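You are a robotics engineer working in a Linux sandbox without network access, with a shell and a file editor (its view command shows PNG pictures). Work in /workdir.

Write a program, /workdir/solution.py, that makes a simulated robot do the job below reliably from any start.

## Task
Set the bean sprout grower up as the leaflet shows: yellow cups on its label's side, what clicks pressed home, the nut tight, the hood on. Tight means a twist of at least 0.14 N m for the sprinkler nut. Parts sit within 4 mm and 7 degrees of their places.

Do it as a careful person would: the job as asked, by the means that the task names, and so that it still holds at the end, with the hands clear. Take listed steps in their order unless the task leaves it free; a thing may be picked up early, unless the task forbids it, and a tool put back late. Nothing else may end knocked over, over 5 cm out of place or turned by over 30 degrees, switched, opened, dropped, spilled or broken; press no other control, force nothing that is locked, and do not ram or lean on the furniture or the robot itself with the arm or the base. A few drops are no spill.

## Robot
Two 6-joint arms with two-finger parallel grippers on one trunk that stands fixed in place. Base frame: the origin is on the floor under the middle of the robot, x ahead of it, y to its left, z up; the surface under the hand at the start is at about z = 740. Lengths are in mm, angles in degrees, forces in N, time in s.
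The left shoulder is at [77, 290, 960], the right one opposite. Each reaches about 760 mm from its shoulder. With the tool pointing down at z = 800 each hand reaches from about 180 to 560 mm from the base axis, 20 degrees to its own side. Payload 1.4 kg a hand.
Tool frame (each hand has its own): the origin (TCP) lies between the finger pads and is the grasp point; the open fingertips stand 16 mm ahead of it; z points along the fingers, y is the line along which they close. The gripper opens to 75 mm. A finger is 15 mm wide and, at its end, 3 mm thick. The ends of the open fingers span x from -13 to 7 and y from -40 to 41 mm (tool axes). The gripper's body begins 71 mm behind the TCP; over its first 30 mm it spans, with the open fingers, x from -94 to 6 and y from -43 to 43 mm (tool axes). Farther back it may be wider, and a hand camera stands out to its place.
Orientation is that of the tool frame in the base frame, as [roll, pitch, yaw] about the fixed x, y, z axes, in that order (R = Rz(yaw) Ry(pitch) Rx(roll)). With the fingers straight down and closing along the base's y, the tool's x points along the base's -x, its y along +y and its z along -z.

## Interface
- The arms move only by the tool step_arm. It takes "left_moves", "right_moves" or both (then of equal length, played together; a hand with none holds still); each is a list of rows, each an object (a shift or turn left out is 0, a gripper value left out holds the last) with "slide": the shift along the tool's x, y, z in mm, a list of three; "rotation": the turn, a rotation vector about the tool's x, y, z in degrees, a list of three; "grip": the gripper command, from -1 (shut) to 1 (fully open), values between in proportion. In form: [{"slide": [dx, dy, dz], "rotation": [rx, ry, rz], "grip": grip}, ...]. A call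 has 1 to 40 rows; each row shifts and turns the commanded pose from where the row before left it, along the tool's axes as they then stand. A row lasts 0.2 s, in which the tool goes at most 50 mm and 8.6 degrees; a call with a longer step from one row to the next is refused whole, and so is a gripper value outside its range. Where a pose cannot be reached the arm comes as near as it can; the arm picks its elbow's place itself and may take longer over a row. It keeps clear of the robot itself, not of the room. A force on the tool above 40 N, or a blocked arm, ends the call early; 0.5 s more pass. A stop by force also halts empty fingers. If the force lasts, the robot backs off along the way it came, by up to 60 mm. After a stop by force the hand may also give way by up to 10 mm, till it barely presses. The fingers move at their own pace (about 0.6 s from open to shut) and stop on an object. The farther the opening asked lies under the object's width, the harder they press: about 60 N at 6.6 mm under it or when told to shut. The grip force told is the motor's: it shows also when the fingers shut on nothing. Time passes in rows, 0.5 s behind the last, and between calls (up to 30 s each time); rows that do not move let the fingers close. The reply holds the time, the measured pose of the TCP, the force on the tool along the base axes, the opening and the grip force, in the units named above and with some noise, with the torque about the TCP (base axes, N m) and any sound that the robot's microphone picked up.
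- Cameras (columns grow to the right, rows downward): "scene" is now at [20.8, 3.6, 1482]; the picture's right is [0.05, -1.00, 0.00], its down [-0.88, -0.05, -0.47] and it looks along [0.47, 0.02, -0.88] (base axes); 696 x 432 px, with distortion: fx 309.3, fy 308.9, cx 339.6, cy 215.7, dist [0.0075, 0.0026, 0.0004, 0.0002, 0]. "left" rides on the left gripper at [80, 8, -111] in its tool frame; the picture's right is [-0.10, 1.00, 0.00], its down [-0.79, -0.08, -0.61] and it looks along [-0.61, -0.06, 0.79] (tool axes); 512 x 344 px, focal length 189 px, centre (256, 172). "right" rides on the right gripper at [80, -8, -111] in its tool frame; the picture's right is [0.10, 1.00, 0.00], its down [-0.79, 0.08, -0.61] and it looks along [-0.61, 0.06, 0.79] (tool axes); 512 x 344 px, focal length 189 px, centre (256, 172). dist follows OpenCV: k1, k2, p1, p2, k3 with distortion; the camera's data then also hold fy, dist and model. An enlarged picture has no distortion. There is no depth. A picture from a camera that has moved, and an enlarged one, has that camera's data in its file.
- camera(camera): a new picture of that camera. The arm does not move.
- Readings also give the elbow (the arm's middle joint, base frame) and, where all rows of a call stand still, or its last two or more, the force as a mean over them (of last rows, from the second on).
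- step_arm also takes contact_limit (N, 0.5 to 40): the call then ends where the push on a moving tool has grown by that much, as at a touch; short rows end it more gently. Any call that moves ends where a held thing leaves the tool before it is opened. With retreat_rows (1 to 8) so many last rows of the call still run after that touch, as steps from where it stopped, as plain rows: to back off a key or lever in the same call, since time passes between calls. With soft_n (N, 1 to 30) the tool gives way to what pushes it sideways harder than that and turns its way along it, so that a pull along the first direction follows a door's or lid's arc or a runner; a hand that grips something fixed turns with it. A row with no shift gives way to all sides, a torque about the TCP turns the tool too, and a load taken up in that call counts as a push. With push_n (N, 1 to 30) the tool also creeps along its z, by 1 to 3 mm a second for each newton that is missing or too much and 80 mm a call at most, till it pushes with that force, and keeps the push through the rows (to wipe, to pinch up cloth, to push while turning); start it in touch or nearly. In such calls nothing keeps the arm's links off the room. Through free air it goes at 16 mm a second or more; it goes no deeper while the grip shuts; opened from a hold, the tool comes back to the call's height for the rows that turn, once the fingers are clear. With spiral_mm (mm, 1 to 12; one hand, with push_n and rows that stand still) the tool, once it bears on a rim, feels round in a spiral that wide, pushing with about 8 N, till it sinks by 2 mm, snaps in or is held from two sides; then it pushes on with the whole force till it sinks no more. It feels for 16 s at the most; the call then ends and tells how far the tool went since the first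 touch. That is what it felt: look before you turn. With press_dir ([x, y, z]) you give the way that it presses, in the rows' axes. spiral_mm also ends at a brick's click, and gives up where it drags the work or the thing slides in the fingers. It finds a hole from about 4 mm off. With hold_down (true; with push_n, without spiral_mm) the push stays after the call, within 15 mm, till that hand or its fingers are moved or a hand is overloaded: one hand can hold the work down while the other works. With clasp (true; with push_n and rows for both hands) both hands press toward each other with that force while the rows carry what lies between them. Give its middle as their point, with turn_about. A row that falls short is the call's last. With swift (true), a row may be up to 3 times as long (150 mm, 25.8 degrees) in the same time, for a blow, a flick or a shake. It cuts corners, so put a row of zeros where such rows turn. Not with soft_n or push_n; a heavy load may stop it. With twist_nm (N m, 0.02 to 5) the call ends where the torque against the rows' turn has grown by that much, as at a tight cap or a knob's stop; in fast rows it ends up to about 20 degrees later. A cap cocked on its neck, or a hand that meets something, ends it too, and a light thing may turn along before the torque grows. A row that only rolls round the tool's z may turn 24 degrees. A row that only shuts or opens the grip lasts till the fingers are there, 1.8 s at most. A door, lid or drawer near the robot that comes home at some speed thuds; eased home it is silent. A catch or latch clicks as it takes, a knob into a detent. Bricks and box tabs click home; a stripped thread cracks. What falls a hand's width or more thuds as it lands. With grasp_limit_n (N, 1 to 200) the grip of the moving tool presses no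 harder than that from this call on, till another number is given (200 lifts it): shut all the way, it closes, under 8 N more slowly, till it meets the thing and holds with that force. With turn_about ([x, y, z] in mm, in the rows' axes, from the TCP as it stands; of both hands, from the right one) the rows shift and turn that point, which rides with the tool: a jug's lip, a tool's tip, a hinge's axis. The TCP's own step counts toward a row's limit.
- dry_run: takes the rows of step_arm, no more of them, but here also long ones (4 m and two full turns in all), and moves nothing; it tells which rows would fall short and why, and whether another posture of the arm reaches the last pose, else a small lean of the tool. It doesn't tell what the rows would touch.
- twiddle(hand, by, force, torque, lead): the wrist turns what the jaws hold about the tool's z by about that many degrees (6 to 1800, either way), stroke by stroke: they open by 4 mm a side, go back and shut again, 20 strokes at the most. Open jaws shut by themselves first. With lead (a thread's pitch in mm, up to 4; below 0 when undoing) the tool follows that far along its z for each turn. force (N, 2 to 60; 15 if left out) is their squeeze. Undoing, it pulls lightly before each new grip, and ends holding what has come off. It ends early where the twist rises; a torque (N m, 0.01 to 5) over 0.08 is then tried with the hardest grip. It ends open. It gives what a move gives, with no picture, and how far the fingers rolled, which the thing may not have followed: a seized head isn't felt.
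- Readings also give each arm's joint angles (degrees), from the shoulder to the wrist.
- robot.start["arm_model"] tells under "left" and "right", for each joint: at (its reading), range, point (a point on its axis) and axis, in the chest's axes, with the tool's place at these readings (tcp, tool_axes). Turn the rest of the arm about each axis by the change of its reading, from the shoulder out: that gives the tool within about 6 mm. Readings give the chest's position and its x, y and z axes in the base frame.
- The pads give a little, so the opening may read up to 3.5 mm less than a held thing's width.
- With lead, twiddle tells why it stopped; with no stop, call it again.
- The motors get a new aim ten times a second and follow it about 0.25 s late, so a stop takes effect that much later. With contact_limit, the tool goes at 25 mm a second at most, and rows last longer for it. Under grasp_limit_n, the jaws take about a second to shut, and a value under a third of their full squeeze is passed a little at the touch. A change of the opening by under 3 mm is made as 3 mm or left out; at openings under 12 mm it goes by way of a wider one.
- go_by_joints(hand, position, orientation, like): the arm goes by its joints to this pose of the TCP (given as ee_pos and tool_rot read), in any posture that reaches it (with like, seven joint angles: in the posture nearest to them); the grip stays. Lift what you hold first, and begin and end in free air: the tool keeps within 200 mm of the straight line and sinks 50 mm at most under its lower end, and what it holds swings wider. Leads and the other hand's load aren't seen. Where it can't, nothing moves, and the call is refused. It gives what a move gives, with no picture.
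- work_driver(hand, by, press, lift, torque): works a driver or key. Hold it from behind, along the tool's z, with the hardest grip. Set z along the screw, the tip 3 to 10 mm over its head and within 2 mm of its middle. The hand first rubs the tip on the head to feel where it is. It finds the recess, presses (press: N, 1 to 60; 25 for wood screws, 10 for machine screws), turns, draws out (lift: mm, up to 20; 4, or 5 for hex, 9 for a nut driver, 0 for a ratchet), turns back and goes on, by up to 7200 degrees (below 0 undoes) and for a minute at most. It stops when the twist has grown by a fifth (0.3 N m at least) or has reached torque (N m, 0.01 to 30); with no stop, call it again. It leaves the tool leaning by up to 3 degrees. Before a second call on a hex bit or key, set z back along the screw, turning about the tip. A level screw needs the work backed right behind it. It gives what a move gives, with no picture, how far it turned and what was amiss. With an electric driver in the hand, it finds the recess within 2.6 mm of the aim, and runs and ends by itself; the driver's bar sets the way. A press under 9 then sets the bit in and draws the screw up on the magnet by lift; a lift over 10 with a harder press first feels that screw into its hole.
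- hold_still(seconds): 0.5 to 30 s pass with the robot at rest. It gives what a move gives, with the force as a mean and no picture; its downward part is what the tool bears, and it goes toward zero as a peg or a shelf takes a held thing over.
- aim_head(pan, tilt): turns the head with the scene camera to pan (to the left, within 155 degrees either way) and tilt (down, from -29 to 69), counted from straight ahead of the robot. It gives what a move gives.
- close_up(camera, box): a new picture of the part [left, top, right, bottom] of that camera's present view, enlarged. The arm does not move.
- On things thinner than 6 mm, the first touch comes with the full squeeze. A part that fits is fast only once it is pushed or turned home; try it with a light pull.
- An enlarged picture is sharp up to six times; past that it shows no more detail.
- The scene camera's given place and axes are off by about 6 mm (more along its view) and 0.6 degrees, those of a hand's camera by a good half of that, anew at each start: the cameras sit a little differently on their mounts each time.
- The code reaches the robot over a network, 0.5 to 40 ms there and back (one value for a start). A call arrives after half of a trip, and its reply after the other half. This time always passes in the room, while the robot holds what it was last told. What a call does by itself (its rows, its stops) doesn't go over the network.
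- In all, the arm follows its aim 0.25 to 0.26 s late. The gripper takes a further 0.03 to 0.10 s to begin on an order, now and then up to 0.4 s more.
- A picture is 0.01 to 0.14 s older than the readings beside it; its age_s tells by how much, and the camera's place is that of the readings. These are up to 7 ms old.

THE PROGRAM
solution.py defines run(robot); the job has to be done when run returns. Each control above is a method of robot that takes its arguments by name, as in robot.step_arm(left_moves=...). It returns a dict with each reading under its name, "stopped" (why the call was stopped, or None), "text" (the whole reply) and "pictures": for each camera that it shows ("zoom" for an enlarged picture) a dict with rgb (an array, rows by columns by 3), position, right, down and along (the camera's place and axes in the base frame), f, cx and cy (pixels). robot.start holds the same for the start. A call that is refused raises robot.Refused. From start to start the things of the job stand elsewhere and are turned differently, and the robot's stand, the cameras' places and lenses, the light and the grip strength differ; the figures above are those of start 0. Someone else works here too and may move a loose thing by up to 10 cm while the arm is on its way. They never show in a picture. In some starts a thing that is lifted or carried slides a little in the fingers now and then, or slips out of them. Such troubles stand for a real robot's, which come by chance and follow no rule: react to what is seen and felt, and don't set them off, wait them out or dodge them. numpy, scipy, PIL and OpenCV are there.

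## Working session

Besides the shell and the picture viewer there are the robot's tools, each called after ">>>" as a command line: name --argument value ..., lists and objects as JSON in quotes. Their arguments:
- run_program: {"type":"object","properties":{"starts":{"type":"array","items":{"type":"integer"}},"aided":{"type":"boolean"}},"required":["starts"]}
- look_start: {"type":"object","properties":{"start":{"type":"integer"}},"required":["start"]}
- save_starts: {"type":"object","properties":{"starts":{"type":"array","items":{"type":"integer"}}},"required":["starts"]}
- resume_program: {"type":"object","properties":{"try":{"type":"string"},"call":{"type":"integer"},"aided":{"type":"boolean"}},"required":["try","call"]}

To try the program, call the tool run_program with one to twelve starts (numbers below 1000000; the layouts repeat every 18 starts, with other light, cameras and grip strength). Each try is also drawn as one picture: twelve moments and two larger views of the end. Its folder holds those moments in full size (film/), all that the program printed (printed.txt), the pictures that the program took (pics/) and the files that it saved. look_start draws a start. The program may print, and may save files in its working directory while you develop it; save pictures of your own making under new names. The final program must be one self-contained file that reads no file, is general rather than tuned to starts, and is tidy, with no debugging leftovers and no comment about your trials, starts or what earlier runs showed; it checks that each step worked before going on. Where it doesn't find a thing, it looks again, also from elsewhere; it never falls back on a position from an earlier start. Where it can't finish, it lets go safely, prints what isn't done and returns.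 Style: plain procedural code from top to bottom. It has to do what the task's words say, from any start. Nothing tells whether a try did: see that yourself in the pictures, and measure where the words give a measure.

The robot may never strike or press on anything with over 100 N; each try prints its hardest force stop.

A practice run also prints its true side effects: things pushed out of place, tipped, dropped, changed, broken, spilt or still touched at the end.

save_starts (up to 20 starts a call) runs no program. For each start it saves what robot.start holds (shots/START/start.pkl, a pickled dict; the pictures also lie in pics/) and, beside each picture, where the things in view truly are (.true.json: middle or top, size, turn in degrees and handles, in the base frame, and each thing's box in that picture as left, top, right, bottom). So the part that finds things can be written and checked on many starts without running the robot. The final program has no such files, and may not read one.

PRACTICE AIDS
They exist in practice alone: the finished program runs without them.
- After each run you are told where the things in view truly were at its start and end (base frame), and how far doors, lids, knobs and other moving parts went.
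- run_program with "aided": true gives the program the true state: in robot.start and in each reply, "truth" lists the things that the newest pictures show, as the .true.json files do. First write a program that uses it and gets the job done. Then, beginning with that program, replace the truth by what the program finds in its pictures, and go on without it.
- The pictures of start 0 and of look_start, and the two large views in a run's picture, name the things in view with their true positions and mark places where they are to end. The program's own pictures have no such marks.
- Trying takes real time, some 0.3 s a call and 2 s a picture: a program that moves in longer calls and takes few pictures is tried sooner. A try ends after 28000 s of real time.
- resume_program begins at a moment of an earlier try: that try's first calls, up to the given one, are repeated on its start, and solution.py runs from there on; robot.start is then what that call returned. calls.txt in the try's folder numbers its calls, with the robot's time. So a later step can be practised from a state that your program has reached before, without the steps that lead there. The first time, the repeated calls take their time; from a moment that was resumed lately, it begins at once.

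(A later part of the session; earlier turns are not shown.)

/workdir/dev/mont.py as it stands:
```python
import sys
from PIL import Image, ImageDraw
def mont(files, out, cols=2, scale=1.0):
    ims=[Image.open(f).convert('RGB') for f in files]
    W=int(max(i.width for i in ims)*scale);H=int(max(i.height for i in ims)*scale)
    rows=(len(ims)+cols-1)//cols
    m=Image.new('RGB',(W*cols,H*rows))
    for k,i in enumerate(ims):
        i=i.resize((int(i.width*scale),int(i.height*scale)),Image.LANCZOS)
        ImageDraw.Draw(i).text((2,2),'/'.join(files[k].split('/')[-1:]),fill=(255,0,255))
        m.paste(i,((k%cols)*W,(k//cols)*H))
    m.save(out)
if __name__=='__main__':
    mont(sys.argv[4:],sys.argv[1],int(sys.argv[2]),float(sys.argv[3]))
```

>>> run_program --starts '[2,4,7,16]'

```text
start 2: the program ran to its end; ended at 792 s after 547 calls; force stops 0; side effects: none; picture: runs/029_start2/film.png
truly, at the start (base frame, mm): cup deck middle [430.0, 275.0, 764.0], turned -90.0 degrees; soybean cup middle [248.0, 512.0, 767.0], turned 109.0 degrees; bean weight middle [190.0, 109.0, 762.0], turned -10.0 degrees; soybean cup middle [290.0, -107.0, 776.0], turned -90.0 degrees; bean weight middle [207.0, -115.0, 764.0], turned 30.0 degrees; mung bean cup middle [255.0, -200.0, 776.0], turned -90.0 degrees; bean weight middle [206.0, 38.0, 764.0], turned -160.0 degrees; mung bean cup middle [255.0, 238.0, 776.0], turned 104.0 degrees; bean weight middle [255.0, -26.0, 764.0], turned -90.0 degrees; sprinkler cross middle [255.0, -305.0, 762.0], turned -90.0 degrees; smoked hood middle [430.0, -172.0, 813.0], turned -90.0 degrees; drain cap middle [378.0, -436.0, 751.0], turned 41.0 degrees; water pump middle [276.0, 320.0, 764.0], turned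 -8.0 degrees; riser pipe middle [400.0, 412.0, 802.0], turned -90.0 degrees; sprinkler nut middle [447.0, -303.0, 756.0], turned 75.0 degrees; grey sprouter board middle [370.0, 50.0, 754.0], turned -90.0 degrees
truly, at the end (base frame, mm): cup deck middle [429.0, 51.0, 804.0], turned -90.0 degrees; soybean cup middle [391.0, 91.0, 809.0], turned 13.0 degrees; bean weight middle [189.0, 109.0, 762.0], turned -10.0 degrees; soybean cup middle [388.0, 11.0, 809.0], turned -9.0 degrees; bean weight middle [392.0, 90.0, 837.0], turned 34.0 degrees; mung bean cup middle [468.0, 11.0, 809.0], turned -55.0 degrees; bean weight middle [468.0, 9.0, 837.0], turned -28.0 degrees; mung bean cup middle [468.0, 91.0, 809.0], turned 85.0 degrees; bean weight middle [468.0, 91.0, 837.0], turned -56.0 degrees; sprinkler cross middle [255.0, -305.0, 762.0], turned -90.0 degrees; smoked hood middle [430.0, -172.0, 813.0], turned -90.0 degrees; water pump middle [430.0, 50.0, 770.0], turned -90.0 degrees; riser pipe middle [430.0, 50.0, 829.0], turned -141.0 degrees; sprinkler nut middle [447.0, -303.0, 756.0], turned 75.0 degrees; blue shorts middle [570.0, 591.0, 777.0], its own corners (two of the hem, then the upper outer ends) [[559.0, 546.0, 745.0], [689.0, 555.0, 745.0], [688.0, 659.0, 750.0], [540.0, 685.0, 746.0]], the middle of its top edge [645.0, 612.0, 745.0], 18% lying open
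far left cup: the right arm fell short
near right weight: no hand can take the weight
near right weight: the weight is not where it was
near right weight: the weight is not where it was
near right weight: the weight is not where it was
near right weight: the weight is not where it was
Not done: near right weight, cross, nut, hood

start 4: the program ran to its end; ended at 682 s after 528 calls; force stops 0; side effects: none; picture: runs/029_start4/film.png
truly, at the start (base frame, mm): cup deck middle [430.0, 325.0, 764.0], turned -90.0 degrees; soybean cup middle [268.0, 502.0, 776.0], turned -43.0 degrees; bean weight middle [201.0, 245.0, 764.0], turned -75.0 degrees; soybean cup middle [255.0, -60.0, 776.0], turned -90.0 degrees; bean weight middle [227.0, 176.0, 764.0], turned -111.0 degrees; mung bean cup middle [290.0, -145.0, 776.0], turned 174.0 degrees; bean weight middle [255.0, 101.0, 764.0], turned -90.0 degrees; mung bean cup middle [255.0, 340.0, 776.0], turned -90.0 degrees; bean weight middle [288.0, 25.0, 764.0], turned -4.0 degrees; sprinkler cross middle [255.0, -255.0, 762.0], turned -90.0 degrees; smoked hood middle [430.0, -122.0, 813.0], turned -90.0 degrees; drain cap middle [441.0, -296.0, 759.0], turned 102.0 degrees; water pump middle [575.0, 385.0, 755.0], turned 75.0 degrees; riser pipe middle [400.0, 462.0, 802.0], turned -90.0 degrees; sprinkler nut middle [509.0, -304.0, 756.0], turned 88.0 degrees; grey sprouter board middle [370.0, 100.0, 754.0], turned -90.0 degrees
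truly, at the end (base frame, mm): cup deck middle [429.0, 101.0, 804.0], turned -90.0 degrees; soybean cup middle [388.0, 62.0, 809.0], turned -88.0 degrees; bean weight middle [201.0, 245.0, 764.0], turned -75.0 degrees; soybean cup middle [388.0, 140.0, 809.0], turned -50.0 degrees; bean weight middle [472.0, 61.0, 837.0], turned -143.0 degrees; mung bean cup middle [471.0, 61.0, 809.0], turned -58.0 degrees; bean weight middle [389.0, 141.0, 837.0], turned -97.0 degrees; mung bean cup middle [469.0, 142.0, 809.0], turned -121.0 degrees; bean weight middle [468.0, 143.0, 837.0], turned 29.0 degrees; sprinkler cross middle [285.0, -360.0, 745.0], turned 166.0 degrees; smoked hood middle [430.0, -122.0, 813.0], turned -90.0 degrees; drain cap middle [430.0, 52.0, 765.0], turned 69.0 degrees; riser pipe middle [430.0, 100.0, 829.0], turned -147.0 degrees; sprinkler nut middle [509.0, -304.0, 756.0], turned 88.0 degrees
near right weight: no hand can take the weight
Not done: cross, nut, hood

start 7: the program ran to its end; ended at 1369 s after 852 calls; force stops 0; side effects: none; picture: runs/029_start7/film.png
truly, at the start (base frame, mm): cup deck middle [480.0, 175.0, 764.0], turned -90.0 degrees; soybean cup middle [296.0, 243.0, 776.0], turned 80.0 degrees; bean weight middle [240.0, 122.0, 762.0], turned 55.0 degrees; soybean cup middle [305.0, -210.0, 776.0], turned -90.0 degrees; bean weight middle [336.0, 20.0, 764.0], turned 14.0 degrees; mung bean cup middle [305.0, -300.0, 776.0], turned -90.0 degrees; bean weight middle [243.0, 0.0, 763.0], turned -75.0 degrees; mung bean cup middle [332.0, 436.0, 767.0], turned -14.0 degrees; bean weight middle [277.0, -124.0, 764.0], turned -130.0 degrees; sprinkler cross middle [305.0, -405.0, 762.0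], turned -90.0 degrees; smoked hood middle [480.0, -272.0, 813.0], turned -90.0 degrees; drain cap middle [569.0, -413.0, 759.0], turned -156.0 degrees; water pump middle [451.0, 429.0, 755.0], turned -15.0 degrees; riser pipe middle [450.0, 312.0, 802.0], turned -90.0 degrees; sprinkler nut middle [513.0, -470.0, 751.0], turned 120.0 degrees; grey sprouter board middle [420.0, -50.0, 754.0], turned -90.0 degrees
truly, at the end (base frame, mm): cup deck middle [481.0, -51.0, 804.0], turned -90.0 degrees; soybean cup middle [441.0, -91.0, 809.0], turned 43.0 degrees; bean weight middle [441.0, -12.0, 837.0], turned -61.0 degrees; soybean cup middle [440.0, -12.0, 809.0], turned -65.0 degrees; bean weight middle [521.0, -12.0, 837.0], turned -9.0 degrees; mung bean cup middle [520.0, -12.0, 809.0], turned -80.0 degrees; bean weight middle [443.0, -92.0, 837.0], turned 46.0 degrees; mung bean cup middle [521.0, -91.0, 809.0], turned -108.0 degrees; bean weight middle [520.0, -92.0, 837.0], turned -157.0 degrees; sprinkler cross middle [480.0, -50.0, 862.0], turned -88.0 degrees; smoked hood middle [481.0, -51.0, 849.0], turned -90.0 degrees; drain cap middle [481.0, -98.0, 765.0], turned 9.0 degrees; water pump middle [481.0, -50.0, 770.0], turned 1.0 degrees; riser pipe middle [481.0, -50.0, 829.0], turned 147.0 degrees; sprinkler nut middle [481.0, -50.0, 875.0], turned 29.0 degrees
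far right cup: the green cup is not seen in the fingers

start 16: the program ran to its end; ended at 1606 s after 1022 calls; force stops 0; side effects: none; picture: runs/029_start16/film.png
truly, at the start (base frame, mm): cup deck middle [530.0, 275.0, 764.0], turned -90.0 degrees; soybean cup middle [428.0, 451.0, 776.0], turned 107.0 degrees; bean weight middle [292.0, 229.0, 762.0], turned 5.0 degrees; soybean cup middle [375.0, -108.0, 776.0], turned -118.0 degrees; bean weight middle [329.0, 147.0, 764.0], turned 135.0 degrees; mung bean cup middle [355.0, -200.0, 776.0], turned -90.0 degrees; bean weight middle [395.0, 60.0, 764.0], turned 100.0 degrees; mung bean cup middle [396.0, 346.0, 776.0], turned -118.0 degrees; bean weight middle [355.0, -26.0, 764.0], turned -90.0 degrees; sprinkler cross middle [355.0, -305.0, 762.0], turned -90.0 degrees; smoked hood middle [530.0, -172.0, 813.0], turned -90.0 degrees; drain cap middle [571.0, -322.0, 759.0], turned -36.0 degrees; water pump middle [745.0, 306.0, 755.0], turned -147.0 degrees; riser pipe middle [500.0, 412.0, 802.0], turned -90.0 degrees; sprinkler nut middle [524.0, -345.0, 756.0], turned -99.0 degrees; grey sprouter board middle [470.0, 50.0, 754.0], turned -90.0 degrees
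truly, at the end (base frame, mm): cup deck middle [529.0, 51.0, 804.0], turned -90.0 degrees; soybean cup middle [489.0, 92.0, 809.0], turned 66.0 degrees; bean weight middle [492.0, 13.0, 837.0], turned -93.0 degrees; soybean cup middle [490.0, 12.0, 809.0], turned -98.0 degrees; bean weight middle [490.0, 91.0, 837.0], turned 140.0 degrees; mung bean cup middle [570.0, 10.0, 809.0], turned -57.0 degrees; bean weight middle [571.0, 10.0, 837.0], turned 115.0 degrees; mung bean cup middle [570.0, 92.0, 809.0], turned -96.0 degrees; bean weight middle [569.0, 92.0, 837.0], turned -60.0 degrees; sprinkler cross middle [525.0, 56.0, 863.0], turned -58.0 degrees; smoked hood middle [530.0, -172.0, 813.0], turned -90.0 degrees; water pump middle [530.0, 50.0, 770.0], turned -180.0 degrees; riser pipe middle [528.0, 53.0, 830.0], turned 0.0 degrees; sprinkler nut middle [525.0, 56.0, 881.0], turned 99.0 degrees
pump: the pump is not between the fingers
far right weight: the weight is not between the fingers
nut: the nut and the cross are not seen on the riser
nut: the nut and the cross are not seen on the riser
nut: no hand can take the nut
nut: no hand can take the nut
nut: the nut is not between the fingers
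nut: the nut is not between the fingers
nut: the nut is not between the fingers
Not done: nut, hood
```

```bash
cd /workdir && cat > dev/tr.sh <<'EOF'
#!/bin/sh
# tr.sh run pattern-from [lines] : compact trace
f=$(ls -d runs/$1*)/trace.txt
awk -v p="$2" 'index($0,p){on=1} on' $f | grep -v -E "${X:-chi |travel |\] miss |\] line |\] press |checkpoint}" | sed -E 's/ +/ /g; s/\[ /[/g; s/np.float64//g; s/([0-9]\.[0-9])[0-9]+/\1/g' | cut -c1-${W:-170} | head -${3:-40}
EOF
chmod +x dev/tr.sh; sed -i 's/; s\/(\[0-9\]\\.\[0-9\])\[0-9\]+\/\\1\/g//' dev/tr.sh; cat dev/tr.sh; dev/tr.sh 029_start2 "===== near right weight" 42; grep -B8 "fell short" runs/029_start2/trace.txt | cut -c1-400
```

```text
#!/bin/sh
# tr.sh run pattern-from [lines] : compact trace
f=$(ls -d runs/$1*)/trace.txt
awk -v p="$2" 'index($0,p){on=1} on' $f | grep -v -E "${X:-chi |travel |\] miss |\] line |\] press |checkpoint}" | sed -E 's/ +/ /g; s/\[ /[/g; s/np.float64//g' | cut -c1-${W:-170} | head -${3:-40}
[418 589s] ===== near right weight
[418 589s] grip left weight lean -15 yaw 325 230 cost 245 95 96
[418 589s] grip right weight lean -20 yaw 335 140 cost 249 79 100
[420 594s] v178 sight 0.00 [0. 0. 0.] [0. 0. -0.] [3.48 4.33 4.28 4.03 4.02 2.06]
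[422 594s] v179 weight 0.40 [747.46 -656.03 770.51] tilt 13 depth 0.0
[423 594s] v180 weight 0.02 [270.85 -159.88 771.28] tilt 80 depth 6.7
[424 594s] v181 weight 0.64 [332.17 -105.62 761.26] tilt 34 depth -30.7
[424 594s] ===== near right weight
[424 594s] grip left weight lean -35 yaw 0 0 cost inf inf inf
[424 594s] grip right weight lean -35 yaw 0 0 cost inf inf inf
[424 594s] move left weight inf None None
[424 594s] move right weight inf None None
[424 594s] TROUBLE no hand can take the weight
[424 594s] ===== near right weight
[428 608s] v182 scenetank 0.61 [-0.65 0.08 -0.14] [0.03 -0.03 0.02]
[428 608s] v183 placed 0.44 [4.03 0.12 3.09] [0.82 0.03 0.15]
[430 608s] v184 hood 0.81 [429.55 -177.62 749.06] tilt 0 depth 0.4
[433 608s] v185 cross 0.85 [255.8 -312.47 748.88] tilt 0 depth 4.8
[434 608s] v186 weight 0.83 [195.5 105.3 747.92] tilt 18 depth -4.9
[435 608s] v187 nut 0.43 [463.09 744.07 751.3 ] tilt 59 depth -1.0
[436 608s] v188 nut 0.81 [445.74 -308.95 748.91] tilt 0 depth 1.5
[436 608s] stock missing [] tank [431, 44, 775] 0; deck [432, 45, 804] 0; riser [431, 45, 829] 0; pump [431, 44, 771] 0; cap [430, -4, 766] 0; green cup [472, 85, 809] 0;
[436 608s] grip left weight lean -20 yaw 340 225 cost 247 78 99
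[436 608s] grip right weight lean -20 yaw 0 140 cost 249 79 100
[438 618s] v189 sight 0.00 [0. 0. 0.] [-0. -0. -0.] [3.57 4.18 4.27 4.03 4.02 2.06]
[440 618s] v190 weight 0.01 [288.08 -182.94 749.74] tilt 0 depth 10.8
[441 618s] v191 weight 0.00 [718.21 322.35 740.81] tilt 0 depth 6.6
[442 618s] v192 weight 0.15 [342.92 -136.75 758.37] tilt 23 depth -20.7
[443 618s] v193 weight 0.00 [724.05 350.08 740.79] tilt 0 depth 6.7
[444 618s] v194 weight 0.00 [664.73 -346.68 740.81] tilt 0 depth 6.6
[445 618s] v195 weight 0.10 [422.52 414.44 758.22] tilt 25 depth -8.2
[446 618s] v196 weight 0.78 [649.44 -467.62 747.18] tilt 18 depth 8.8
[446 618s] ===== near right weight
[446 618s] grip left weight lean -35 yaw 0 0 cost inf inf inf
[446 618s] grip right weight lean 50 yaw 270 45 cost 139 25 83
[449 642s] v197 sight 0.05 [-12.22 -5.24 17.05] [4.92 3.26 -3.09] [4.21 4.01 5.11 4.03 4.02 2.06]
[451 642s] v198 weight 0.39 [681.49 -743.8 747.61] tilt 20 depth -8.3
[452 642s] v199 weight 0.05 [926.42 -308.06 746.47] tilt 16 depth 10.9
[453 642s] v200 weight 0.41 [829.44 -669.93 748.63] tilt 23 depth -6.7
[454 642s] v201 weight 0.25 [728.44 -666.19 749.59] tilt 25 depth 11.7
[455 642s] v202 weight 0.20 [977.47 -440.94 762.03] tilt 79 depth 16.4
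[456 642s] v203 weight 0.16 [941.5 -459.81 746.24] tilt 15 depth 15.0
[175 246s] travel right [250.55 214.92 834.45] len 727 lack 0.0
[177 255s] v077 sight 0.83 [1.33 1.42 3.66] [0.56 0.33 0.64] [4.18 4.08 2.99 1.12 1.1  2.06]
[177 255s] chi 1.7
[179 256s] v078 near 0.78 [0.14 0.29 0.38] [ 3.7  -0.96 -5.47]
[180 258s] miss [1.03 0.18 0.05]
[181 260s] width 53.3
[183 262s] v079 load 0.77 [ 0.48  0.09 -0.37] [-0.07 -0.15  0.07] [0.09 0.09 0.16 0.68 0.12 1.36] 53.3 16.3
[183 262s] travel right [471.42  84.26 864.71] len 337 lack 5.3
[184 266s] TROUBLE the right arm fell short
```

```bash
cd /workdir/runs/029_start2 && python3 ../../dev/mont.py /tmp/a.png 3 0.8 v178* v179* v181* v196* v183* v189*; grep -A3 "travel right \[471.42" trace.txt | cut -c1-600; sed -n 183,186p calls.txt | cut -c1-300; grep -n "grip " trace.txt | cut -c1-100 | head -60 | awk '{$1="";$2="";$3=""; print}' | tr '\n' ';'
```

```text
[183 262s] travel right [471.42  84.26 864.71] len 337 lack 5.3
[184 266s] TROUBLE the right arm fell short
[184 266s] ===== far left cup
[188 270s] travel right [258.1  232.79 822.36] len 306 lack 0.0
183 261.5 s close_up
184 265.6 s step_arm
185 266.7 s hold_still
186 267.7 s hold_still
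   left cap lean -35 yaw 0 0 cost inf inf inf;   right cap lean -35 yaw 0 0 cost inf inf inf;   left cap lean -35 yaw 0 0 cost inf inf inf;   right cap lean 25 yaw 285 325 cost 173 88 85;   left pump lean 20 yaw 0 0 cost 217 111 105;   right pump lean 45 yaw 0 0 cost 236 104 111;   left deck lean 25 yaw 340 340 cost 111 58 52;   right deck lean 50 yaw 40 40 cost 168 83 53;   left riser lean 20 yaw 20 325 cost 50 25 25;   right riser lean -35 yaw 0 0 cost inf inf inf;   left green cup lean 15 yaw 330 0 cost 53 25 26;   right green cup lean 25 yaw 70 45 cost 50 25 25;   left green cup lean 20 yaw 290 5 cost 52 25 27;   right green cup lean 25 yaw 60 45 cost 53 27 25;   left green cup lean 15 yaw 330 0 cost 53 25 26;   right green cup lean 25 yaw 70 45 cost 50 25 25;   left green cup lean 20 yaw 290 5 cost 52 25 27;   right green cup lean 25 yaw 60 45 cost 53 27 25;   left green cup lean 20 yaw 290 325 cost 50 25 25;   right green cup lean 20 yaw 55 355 cost 54 26 27;   left yellow cup lean 10 yaw 200 330 cost 63 33 24;   right yellow cup lean -5 yaw 130 160 cost 103 30 44;   left yellow cup lean 20 yaw 65 330 cost 51 25 25;   right yellow cup lean -35 yaw 0 0 cost inf inf inf;   left yellow cup lean 10 yaw 200 280 cost 64 33 26;   right yellow cup lean 5 yaw 145 45 cost 70 34 25;   left weight lean -5 yaw 305 65 cost 155 25 101;   right weight lean 50 yaw 120 45 cost 182 60 90;   left weight lean 0 yaw 315 65 cost 157 35 103;   right weight lean 50 yaw 115 45 cost 206 84 90;   left weight lean 25 yaw 300 335 cost 109 25 83;   right weight lean 30 yaw 65 45 cost 110 25 82;   left weight lean -15 yaw 325 70 cost 247 95 97;   right weight lean -25 yaw 335 285 cost 286 68 130;   left weight lean -5 yaw 305 75 cost 162 25 108;   right weight lean -5 yaw 55 280 cost 171 25 117;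   left weight lean -5 yaw 310 75 cost 165 28 108;   right weight lean -5 yaw 50 280 cost 171 25 117;   left weight lean -15 yaw 325 70 cost 249 95 99;   right weight lean -15 yaw 325 285 cost 251 97 99;   left weight lean 0 yaw 315 315 cost 151 35 97;   right weight lean -10 yaw 50 160 cost 179 25 113;   left weight lean -15 yaw 325 40 cost 243 95 94;   right weight lean -20 yaw 335 160 cost 251 79 102;   left weight lean -15 yaw 325 230 cost 245 95 96;   right weight lean -20 yaw 335 140 cost 249 79 100;   left weight lean -35 yaw 0 0 cost inf inf inf;   right weight lean -35 yaw 0 0 cost inf inf inf;   left weight lean -20 yaw 340 225 cost 247 78 99;   right weight lean -20 yaw 0 140 cost 249 79 100;   left weight lean -35 yaw 0 0 cost inf inf inf;   right weight lean 50 yaw 270 45 cost 139 25 83;   left weight lean -20 yaw 340 225 cost 247 78 99;   right weight lean -20 yaw 0 140 cost 249 79 100;   left weight lean -35 yaw 0 0 cost inf inf inf;   right weight lean 50 yaw 270 45 cost 139 25 83;   left weight lean -20 yaw 340 225 cost 247 78 99;   right weight lean -20 yaw 0 140 cost 249 79 100;   left weight lean -35 yaw 0 0 cost inf inf inf;   right weight lean 50 yaw 165 45 cost 139 25 83;
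```

View /tmp/a.png

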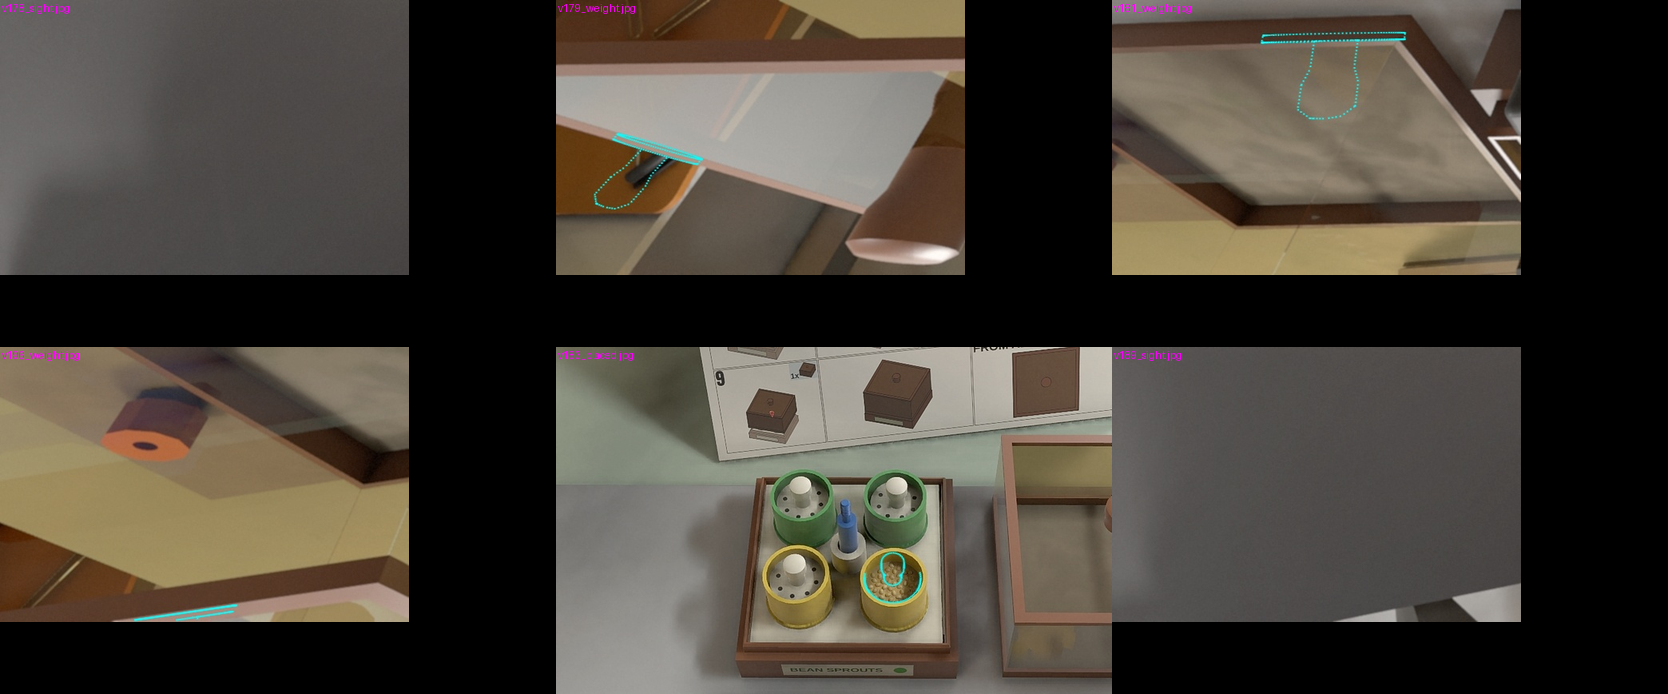

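```bash
cd /workdir && wc -l src/*.py && cat build.sh && cat dev/hooks.py && cat dev/tr.sh && cat dev/sub.py && cat src/1_kin.py
```

```text
  120 src/1_kin.py
  234 src/2_vis.py
  122 src/3_parts.py
  246 src/4_arm.py
  139 src/5_look.py
  304 src/6_survey.py
  591 src/7_job.py
 1756 total
#!/bin/sh
# usage: build.sh [extra python appended]
cd /workdir
cat src/1_kin.py src/2_vis.py src/3_parts.py src/4_arm.py src/5_look.py src/6_survey.py src/7_job.py dev/hooks.py > solution.py
echo "STOP = ${STOP:-99}" >> solution.py
for f in "$@"; do cat $f >> solution.py; done
python3 -c "import solution"
if [ -n "$STATE" ]; then echo "STATE = '$(base64 -w0 $STATE)'" >> solution.py; fi

# ================================================================ development hooks
import pickle, time
np.set_printoptions(precision=2, suppress=True, linewidth=200)
DEV = dict(n=0, calls=0, t=0, fits=[])
def note(*a):
    with open('trace.txt', 'a') as f: print('[%d %.0fs]' % (DEV['calls'], DEV['t']), *a, file=f)
def begin_log(robot):
    for name in ('step_arm', 'go_by_joints', 'close_up', 'camera', 'aim_head', 'hold_still', 'twiddle'):
        def wrap(f):
            def g(**k):
                DEV['calls'] += 1
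                r = f(**k)
                if 'truth' in r: DEV['truth'] = r['truth']
                return r
            return g
        setattr(robot, name, wrap(getattr(robot, name)))
def log_reply(arm, control, reply):
    DEV['t'] = reply['t']; DEV['reply'] = reply
    extra = [l for l in reply['text'].split('\n') if l.split(':')[0] not in reply and 'joints allow' not in l and l.strip()]
    if np.abs(arm['q'] - arm['aim']).max() > 8 and control == 'step_arm':
        note('LAG', arm['q'], arm['aim'], [l for l in reply['text'].split('\n') if not l.startswith(('left', 'right', 'chest', 'head'))], reply[arm['hand'] + '_wrist_force'])
    known = ('t', 'stopped', 'text', 'pictures', 'truth', 'chest position', 'chest axes', 'head pan, tilt')
    extra += ['%s=%s' % kv for kv in reply.items() if kv[0] not in known and not kv[0].startswith(('left', 'right'))]
    extra = [e for e in extra if not e.startswith(('stops so far', 'stopped in'))]
    if reply['stopped'] or extra: note('REPLY', control, reply['stopped'], extra)
def where(arm, seat, tag):
    D = inv(seat) @ tool(arm) @ inv(arm['grip']); r = DEV['reply']; h = arm['hand']
    note(tag, D[:3, 3], rotvec(D[:3, :3]), 'F', r[h + '_wrist_force'], 'w', arm['width'])
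def show(tag, view, items, blockers, score, *more):
    DEV['n'] += 1
    im = np.ascontiguousarray((255 * (view['rgb'] / 255.) ** 0.7).astype(np.uint8)[..., ::-1])
    for shape, T in items:
        p, _ = edge_points(view, shape, T, blockers, 250)
        for u in pixels(view, apply(inv(view['pose']) @ T, p)):
            cv2.circle(im, tuple(np.round(u * 16).astype(int).tolist()), 8, (255, 255, 0), -1, cv2.LINE_AA, 4)
    cv2.imwrite('v%03d_%s.jpg' % (DEV['n'], tag), im)
    note('v%03d' % DEV['n'], tag, '%.2f' % score, *more)
    with open('fits.pkl', 'ab') as f:
        pickle.dump(dict(n=DEV['n'], tag=tag, call=DEV['calls'], pose=view['pose'], T=items[0][1], score=score,
                         things={k: (t['kind'], t['pose'], t['fitted']) for k, t in THINGS.items()},
                         arms={h: dict(tool=tool(a), width=a['width'], q=a['q'], held=a['held'] and a['held']['name']) for h, a in ARMS.items()},
                         f=view['f'], centre=view['centre']), f)
def checkpoint(name, done):
    state = dict(calls=DEV['calls'], things=THINGS, done=done, heard=HEARD, scene={k: v if k != 'lens' else dict({a: v[a] for a in ('f', 'size', 'centre', 'pose', 'grey')}, tone=v['tone'].clip(0, 255).astype(np.uint8)) for k, v in SCENE.items() if k != 'robot'},
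                 arms={h: {k: (v if k != 'lens' else {a: v[a] for a in ('f', 'size', 'centre')}) for k, v in a.items() if k != 'robot'} for h, a in ARMS.items()})
    pickle.dump(state, open('state_%04d_%s.pkl' % (DEV['calls'], name.replace(' ', '_')), 'wb'))
    note('checkpoint', name)
STATE = None
def resume(robot, done):
    if STATE is None: return False
    import base64
    s = pickle.loads(base64.b64decode(STATE)); THINGS.update(s['things']); SCENE.update(s['scene']); SCENE['robot'] = robot; done.update(s['done']); SCENE['lens']['tone'] = np.float32(SCENE['lens']['tone']); DEV['calls'] = s['calls']
    for h, a in s['arms'].items(): ARMS[h] = dict(a, robot=robot)
    if 'robot' not in THINGS: THINGS['robot'] = dict(name='robot', kind='robot', pose=frame(), fitted=False)
    for t in THINGS.values(): t['solids'] = SOLIDS.get(t['kind'], t.get('solids'))
    return True
def truth_nut(robot, gap, skew):
    d = {t['name'][-5:]: t['yaw'] for t in DEV.get('truth', []) if any(k in t['name'] for k in ('nut', 'cross', 'tank', 'riser'))}
    note('gap %.2f skew %.1f' % (gap, skew), d, 'rel', (d.get('r nut', 0) - d.get(' pipe', 0) + 180) % 360 - 180)

NAMES = {'cup deck': 'deck', 'soybean cup': 'yellow cup', 'mung bean cup': 'green cup', 'bean weight': 'weight', 'sprinkler cross': 'cross','smoked hood': 'hood', 'drain cap': 'cap', 'water pump': 'pump', 'riser pipe': 'riser', 'sprinkler nut': 'nut'}
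def report(robot):
    note('stock', 'missing', missing(), '; '.join('%s %s %.0f' % (k, centre(t).round().astype(int).tolist(), tilt(t['pose'])) for k, t in THINGS.items() if t['name'] in KIT))
#!/bin/sh
# tr.sh run pattern-from [lines] : compact trace
f=$(ls -d runs/$1*)/trace.txt
awk -v p="$2" 'index($0,p){on=1} on' $f | grep -v -E "${X:-chi |travel |\] miss |\] line |\] press |checkpoint}" | sed -E 's/ +/ /g; s/\[ /[/g; s/np.float64//g' | cut -c1-${W:-170} | head -${3:-40}
def sub(path,a,b,n=1):
    s=open(path).read(); assert a in s,(path,a); open(path,'w').write(s.replace(a,b) if n==0 else s.replace(a,b,n))
def swap(path,name,new):
    """replace a top-level def"""
    import re
    s=open(path).read(); m=re.search(r'^def %s\(.*?(?=^\S|\Z)'%name,s,re.S|re.M)
    m=re.search(r'^def %s\([^\n]*\n(?:(?:[ \t][^\n]*)?\n)*'%name,s,re.M); assert m,name
    open(path,'w').write(s[:m.start()]+(new.strip('\n')+'\n\n\n' if new.strip() else '')+s[m.end():])
import numpy as np
import cv2
from scipy.spatial.transform import Rotation

# ---------------------------------------------------------------- poses (mm, degrees)

def turn(axis, deg):
    """Rotation matrices about x, y or z (axis 0, 1, 2), for one angle or an array of them."""
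    a = np.radians(np.asarray(deg, float))
    R = np.zeros(a.shape + (3, 3))
    i, j = (axis + 1) % 3, (axis + 2) % 3
    R[..., axis, axis] = 1
    R[..., i, i] = R[..., j, j] = np.cos(a)
    R[..., j, i] = np.sin(a)
    R[..., i, j] = -np.sin(a)
    return R


def frame(p=(0, 0, 0), R=np.eye(3)):
    p, R = np.asarray(p, float), np.asarray(R, float)
    T = np.zeros(np.broadcast_shapes(p.shape[:-1], R.shape[:-2]) + (4, 4))
    T[..., :3, :3], T[..., :3, 3], T[..., 3, 3] = R, p, 1
    return T


def inv(T):
    return np.linalg.inv(T)


def apply(T, points):
    return np.asarray(points, float) @ T[:3, :3].T + T[:3, 3]


def unit(v):
    v = np.asarray(v, float)
    return v / np.maximum(np.linalg.norm(v, axis=-1, keepdims=True), 1e-12)


def rotvec(R):
    return Rotation.from_matrix(R).as_rotvec(degrees=True)


def rotmat(w):
    return Rotation.from_rotvec(np.array(w, float), degrees=True).as_matrix()


def shifted(T, d):
    return frame(T[..., :3, 3] + d, T[..., :3, :3])


def between(A, B, shares):
    """Poses on the straight way from A to B."""
    s = np.asarray(shares, float)[:, None]
    w = rotvec(A[:3, :3].T @ B[:3, :3])
    return frame(A[:3, 3] + s * (B[:3, 3] - A[:3, 3]), A[:3, :3] @ rotmat(s * w))


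def tool_pose(p, yaw, lean):
    """Fingers down and closing level; lean > 0 tips them away from the hand's camera."""
    return frame(p, turn(2, yaw) @ turn(1, 180 - np.asarray(lean, float)))


# ---------------------------------------------------------------- the arms' kinematics

SIDE = {'left': 1, 'right': -1}
UPPER_ARM, FOREARM, WRIST_DROP = 264.0, np.array([245.0, 0, 60.0]), 74.0
WRIST_TO_TCP = np.array([43.8, 0, 166.25])
JOINT_LOW = np.array([-140, -88, 2, -88, -88, -118.0])
JOINT_HIGH = np.array([140, 118, 175, 88, 88, 118.0])


def shoulder(hand):
    return np.array([60.2, 0.1 + 300 * SIDE[hand], 960.0])


def chain(hand, q):
    """The tool's pose, and a point on and the direction of each joint's axis."""
    q = np.asarray(q, float)
    R1 = turn(2, q[..., 0])
    R4 = R1 @ turn(1, q[..., 1] + q[..., 2] + q[..., 3] - 180)
    R5 = R4 @ turn(0, q[..., 4])
    R = R5 @ turn(2, q[..., 5]) @ turn(1, 180)
    p2 = shoulder(hand) + 20 * R1[..., 0]
    p3 = p2 + UPPER_ARM * (R1 @ turn(1, q[..., 1]))[..., 2]
    p4 = p3 + R1 @ turn(1, q[..., 1] + q[..., 2] - 90) @ FOREARM
    p5 = p4 - WRIST_DROP * R4[..., 2]
    points = np.stack([shoulder(hand) + 0 * p2, p2, p3, p4, p5, p5], -2)
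    axes = np.stack([R1[..., 2], R1[..., 1], R1[..., 1], R1[..., 1], R4[..., 0], R5[..., 2]], -2)
    return frame(p5 + R @ WRIST_TO_TCP, R), points, axes


def forward(hand, q):
    return chain(hand, q)[0]


def jacobian(hand, q, point):
    """Motion of a point that rides with the tool (mm) and the tool's turn (rad), per radian of each joint."""
    _, points, axes = chain(hand, q)
    return np.vstack([np.cross(axes, point - points).T, axes.T])


def inverse(hand, T):
    """Joint angles for tool poses, and the degrees that are left to the nearest limit (below 0: out of reach)."""
    R = T[..., :3, :3] @ turn(1, 180)
    w = T[..., :3, 3] - T[..., :3, :3] @ WRIST_TO_TCP - shoulder(hand)
    q1 = np.degrees(np.arctan2(w[..., 1], w[..., 0]))
    R = turn(2, -q1) @ R
    pitch = np.arctan2(R[..., 0, 2], R[..., 2, 2])
    q5 = np.degrees(np.arcsin(np.clip(-R[..., 1, 2], -1, 1)))
    q6 = np.degrees(np.arctan2(R[..., 1, 0], R[..., 1, 1]))
    out = np.hypot(w[..., 0], w[..., 1]) - 20 + WRIST_DROP * np.sin(pitch)
    up = w[..., 2] + WRIST_DROP * np.cos(pitch)
    fore, span = np.linalg.norm(FOREARM), np.hypot(out, up)
    bend = np.arccos(np.clip((span ** 2 - UPPER_ARM ** 2 - fore ** 2) / (2 * UPPER_ARM * fore), -1, 1))
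    q2 = np.degrees(np.arctan2(out, up) - np.arctan2(fore * np.sin(bend), UPPER_ARM + fore * np.cos(bend)))
    q3 = np.degrees(bend + np.arctan2(FOREARM[2], FOREARM[0]))
    q = np.stack([q1, q2, q3, np.degrees(pitch) + 180 - q2 - q3, q5, q6], -1)
    room = np.minimum(q - JOINT_LOW, JOINT_HIGH - q).min(-1)
    return q, np.minimum(room, np.where(bend > 0, np.degrees(bend) - 10, UPPER_ARM + fore - span - 10))
```

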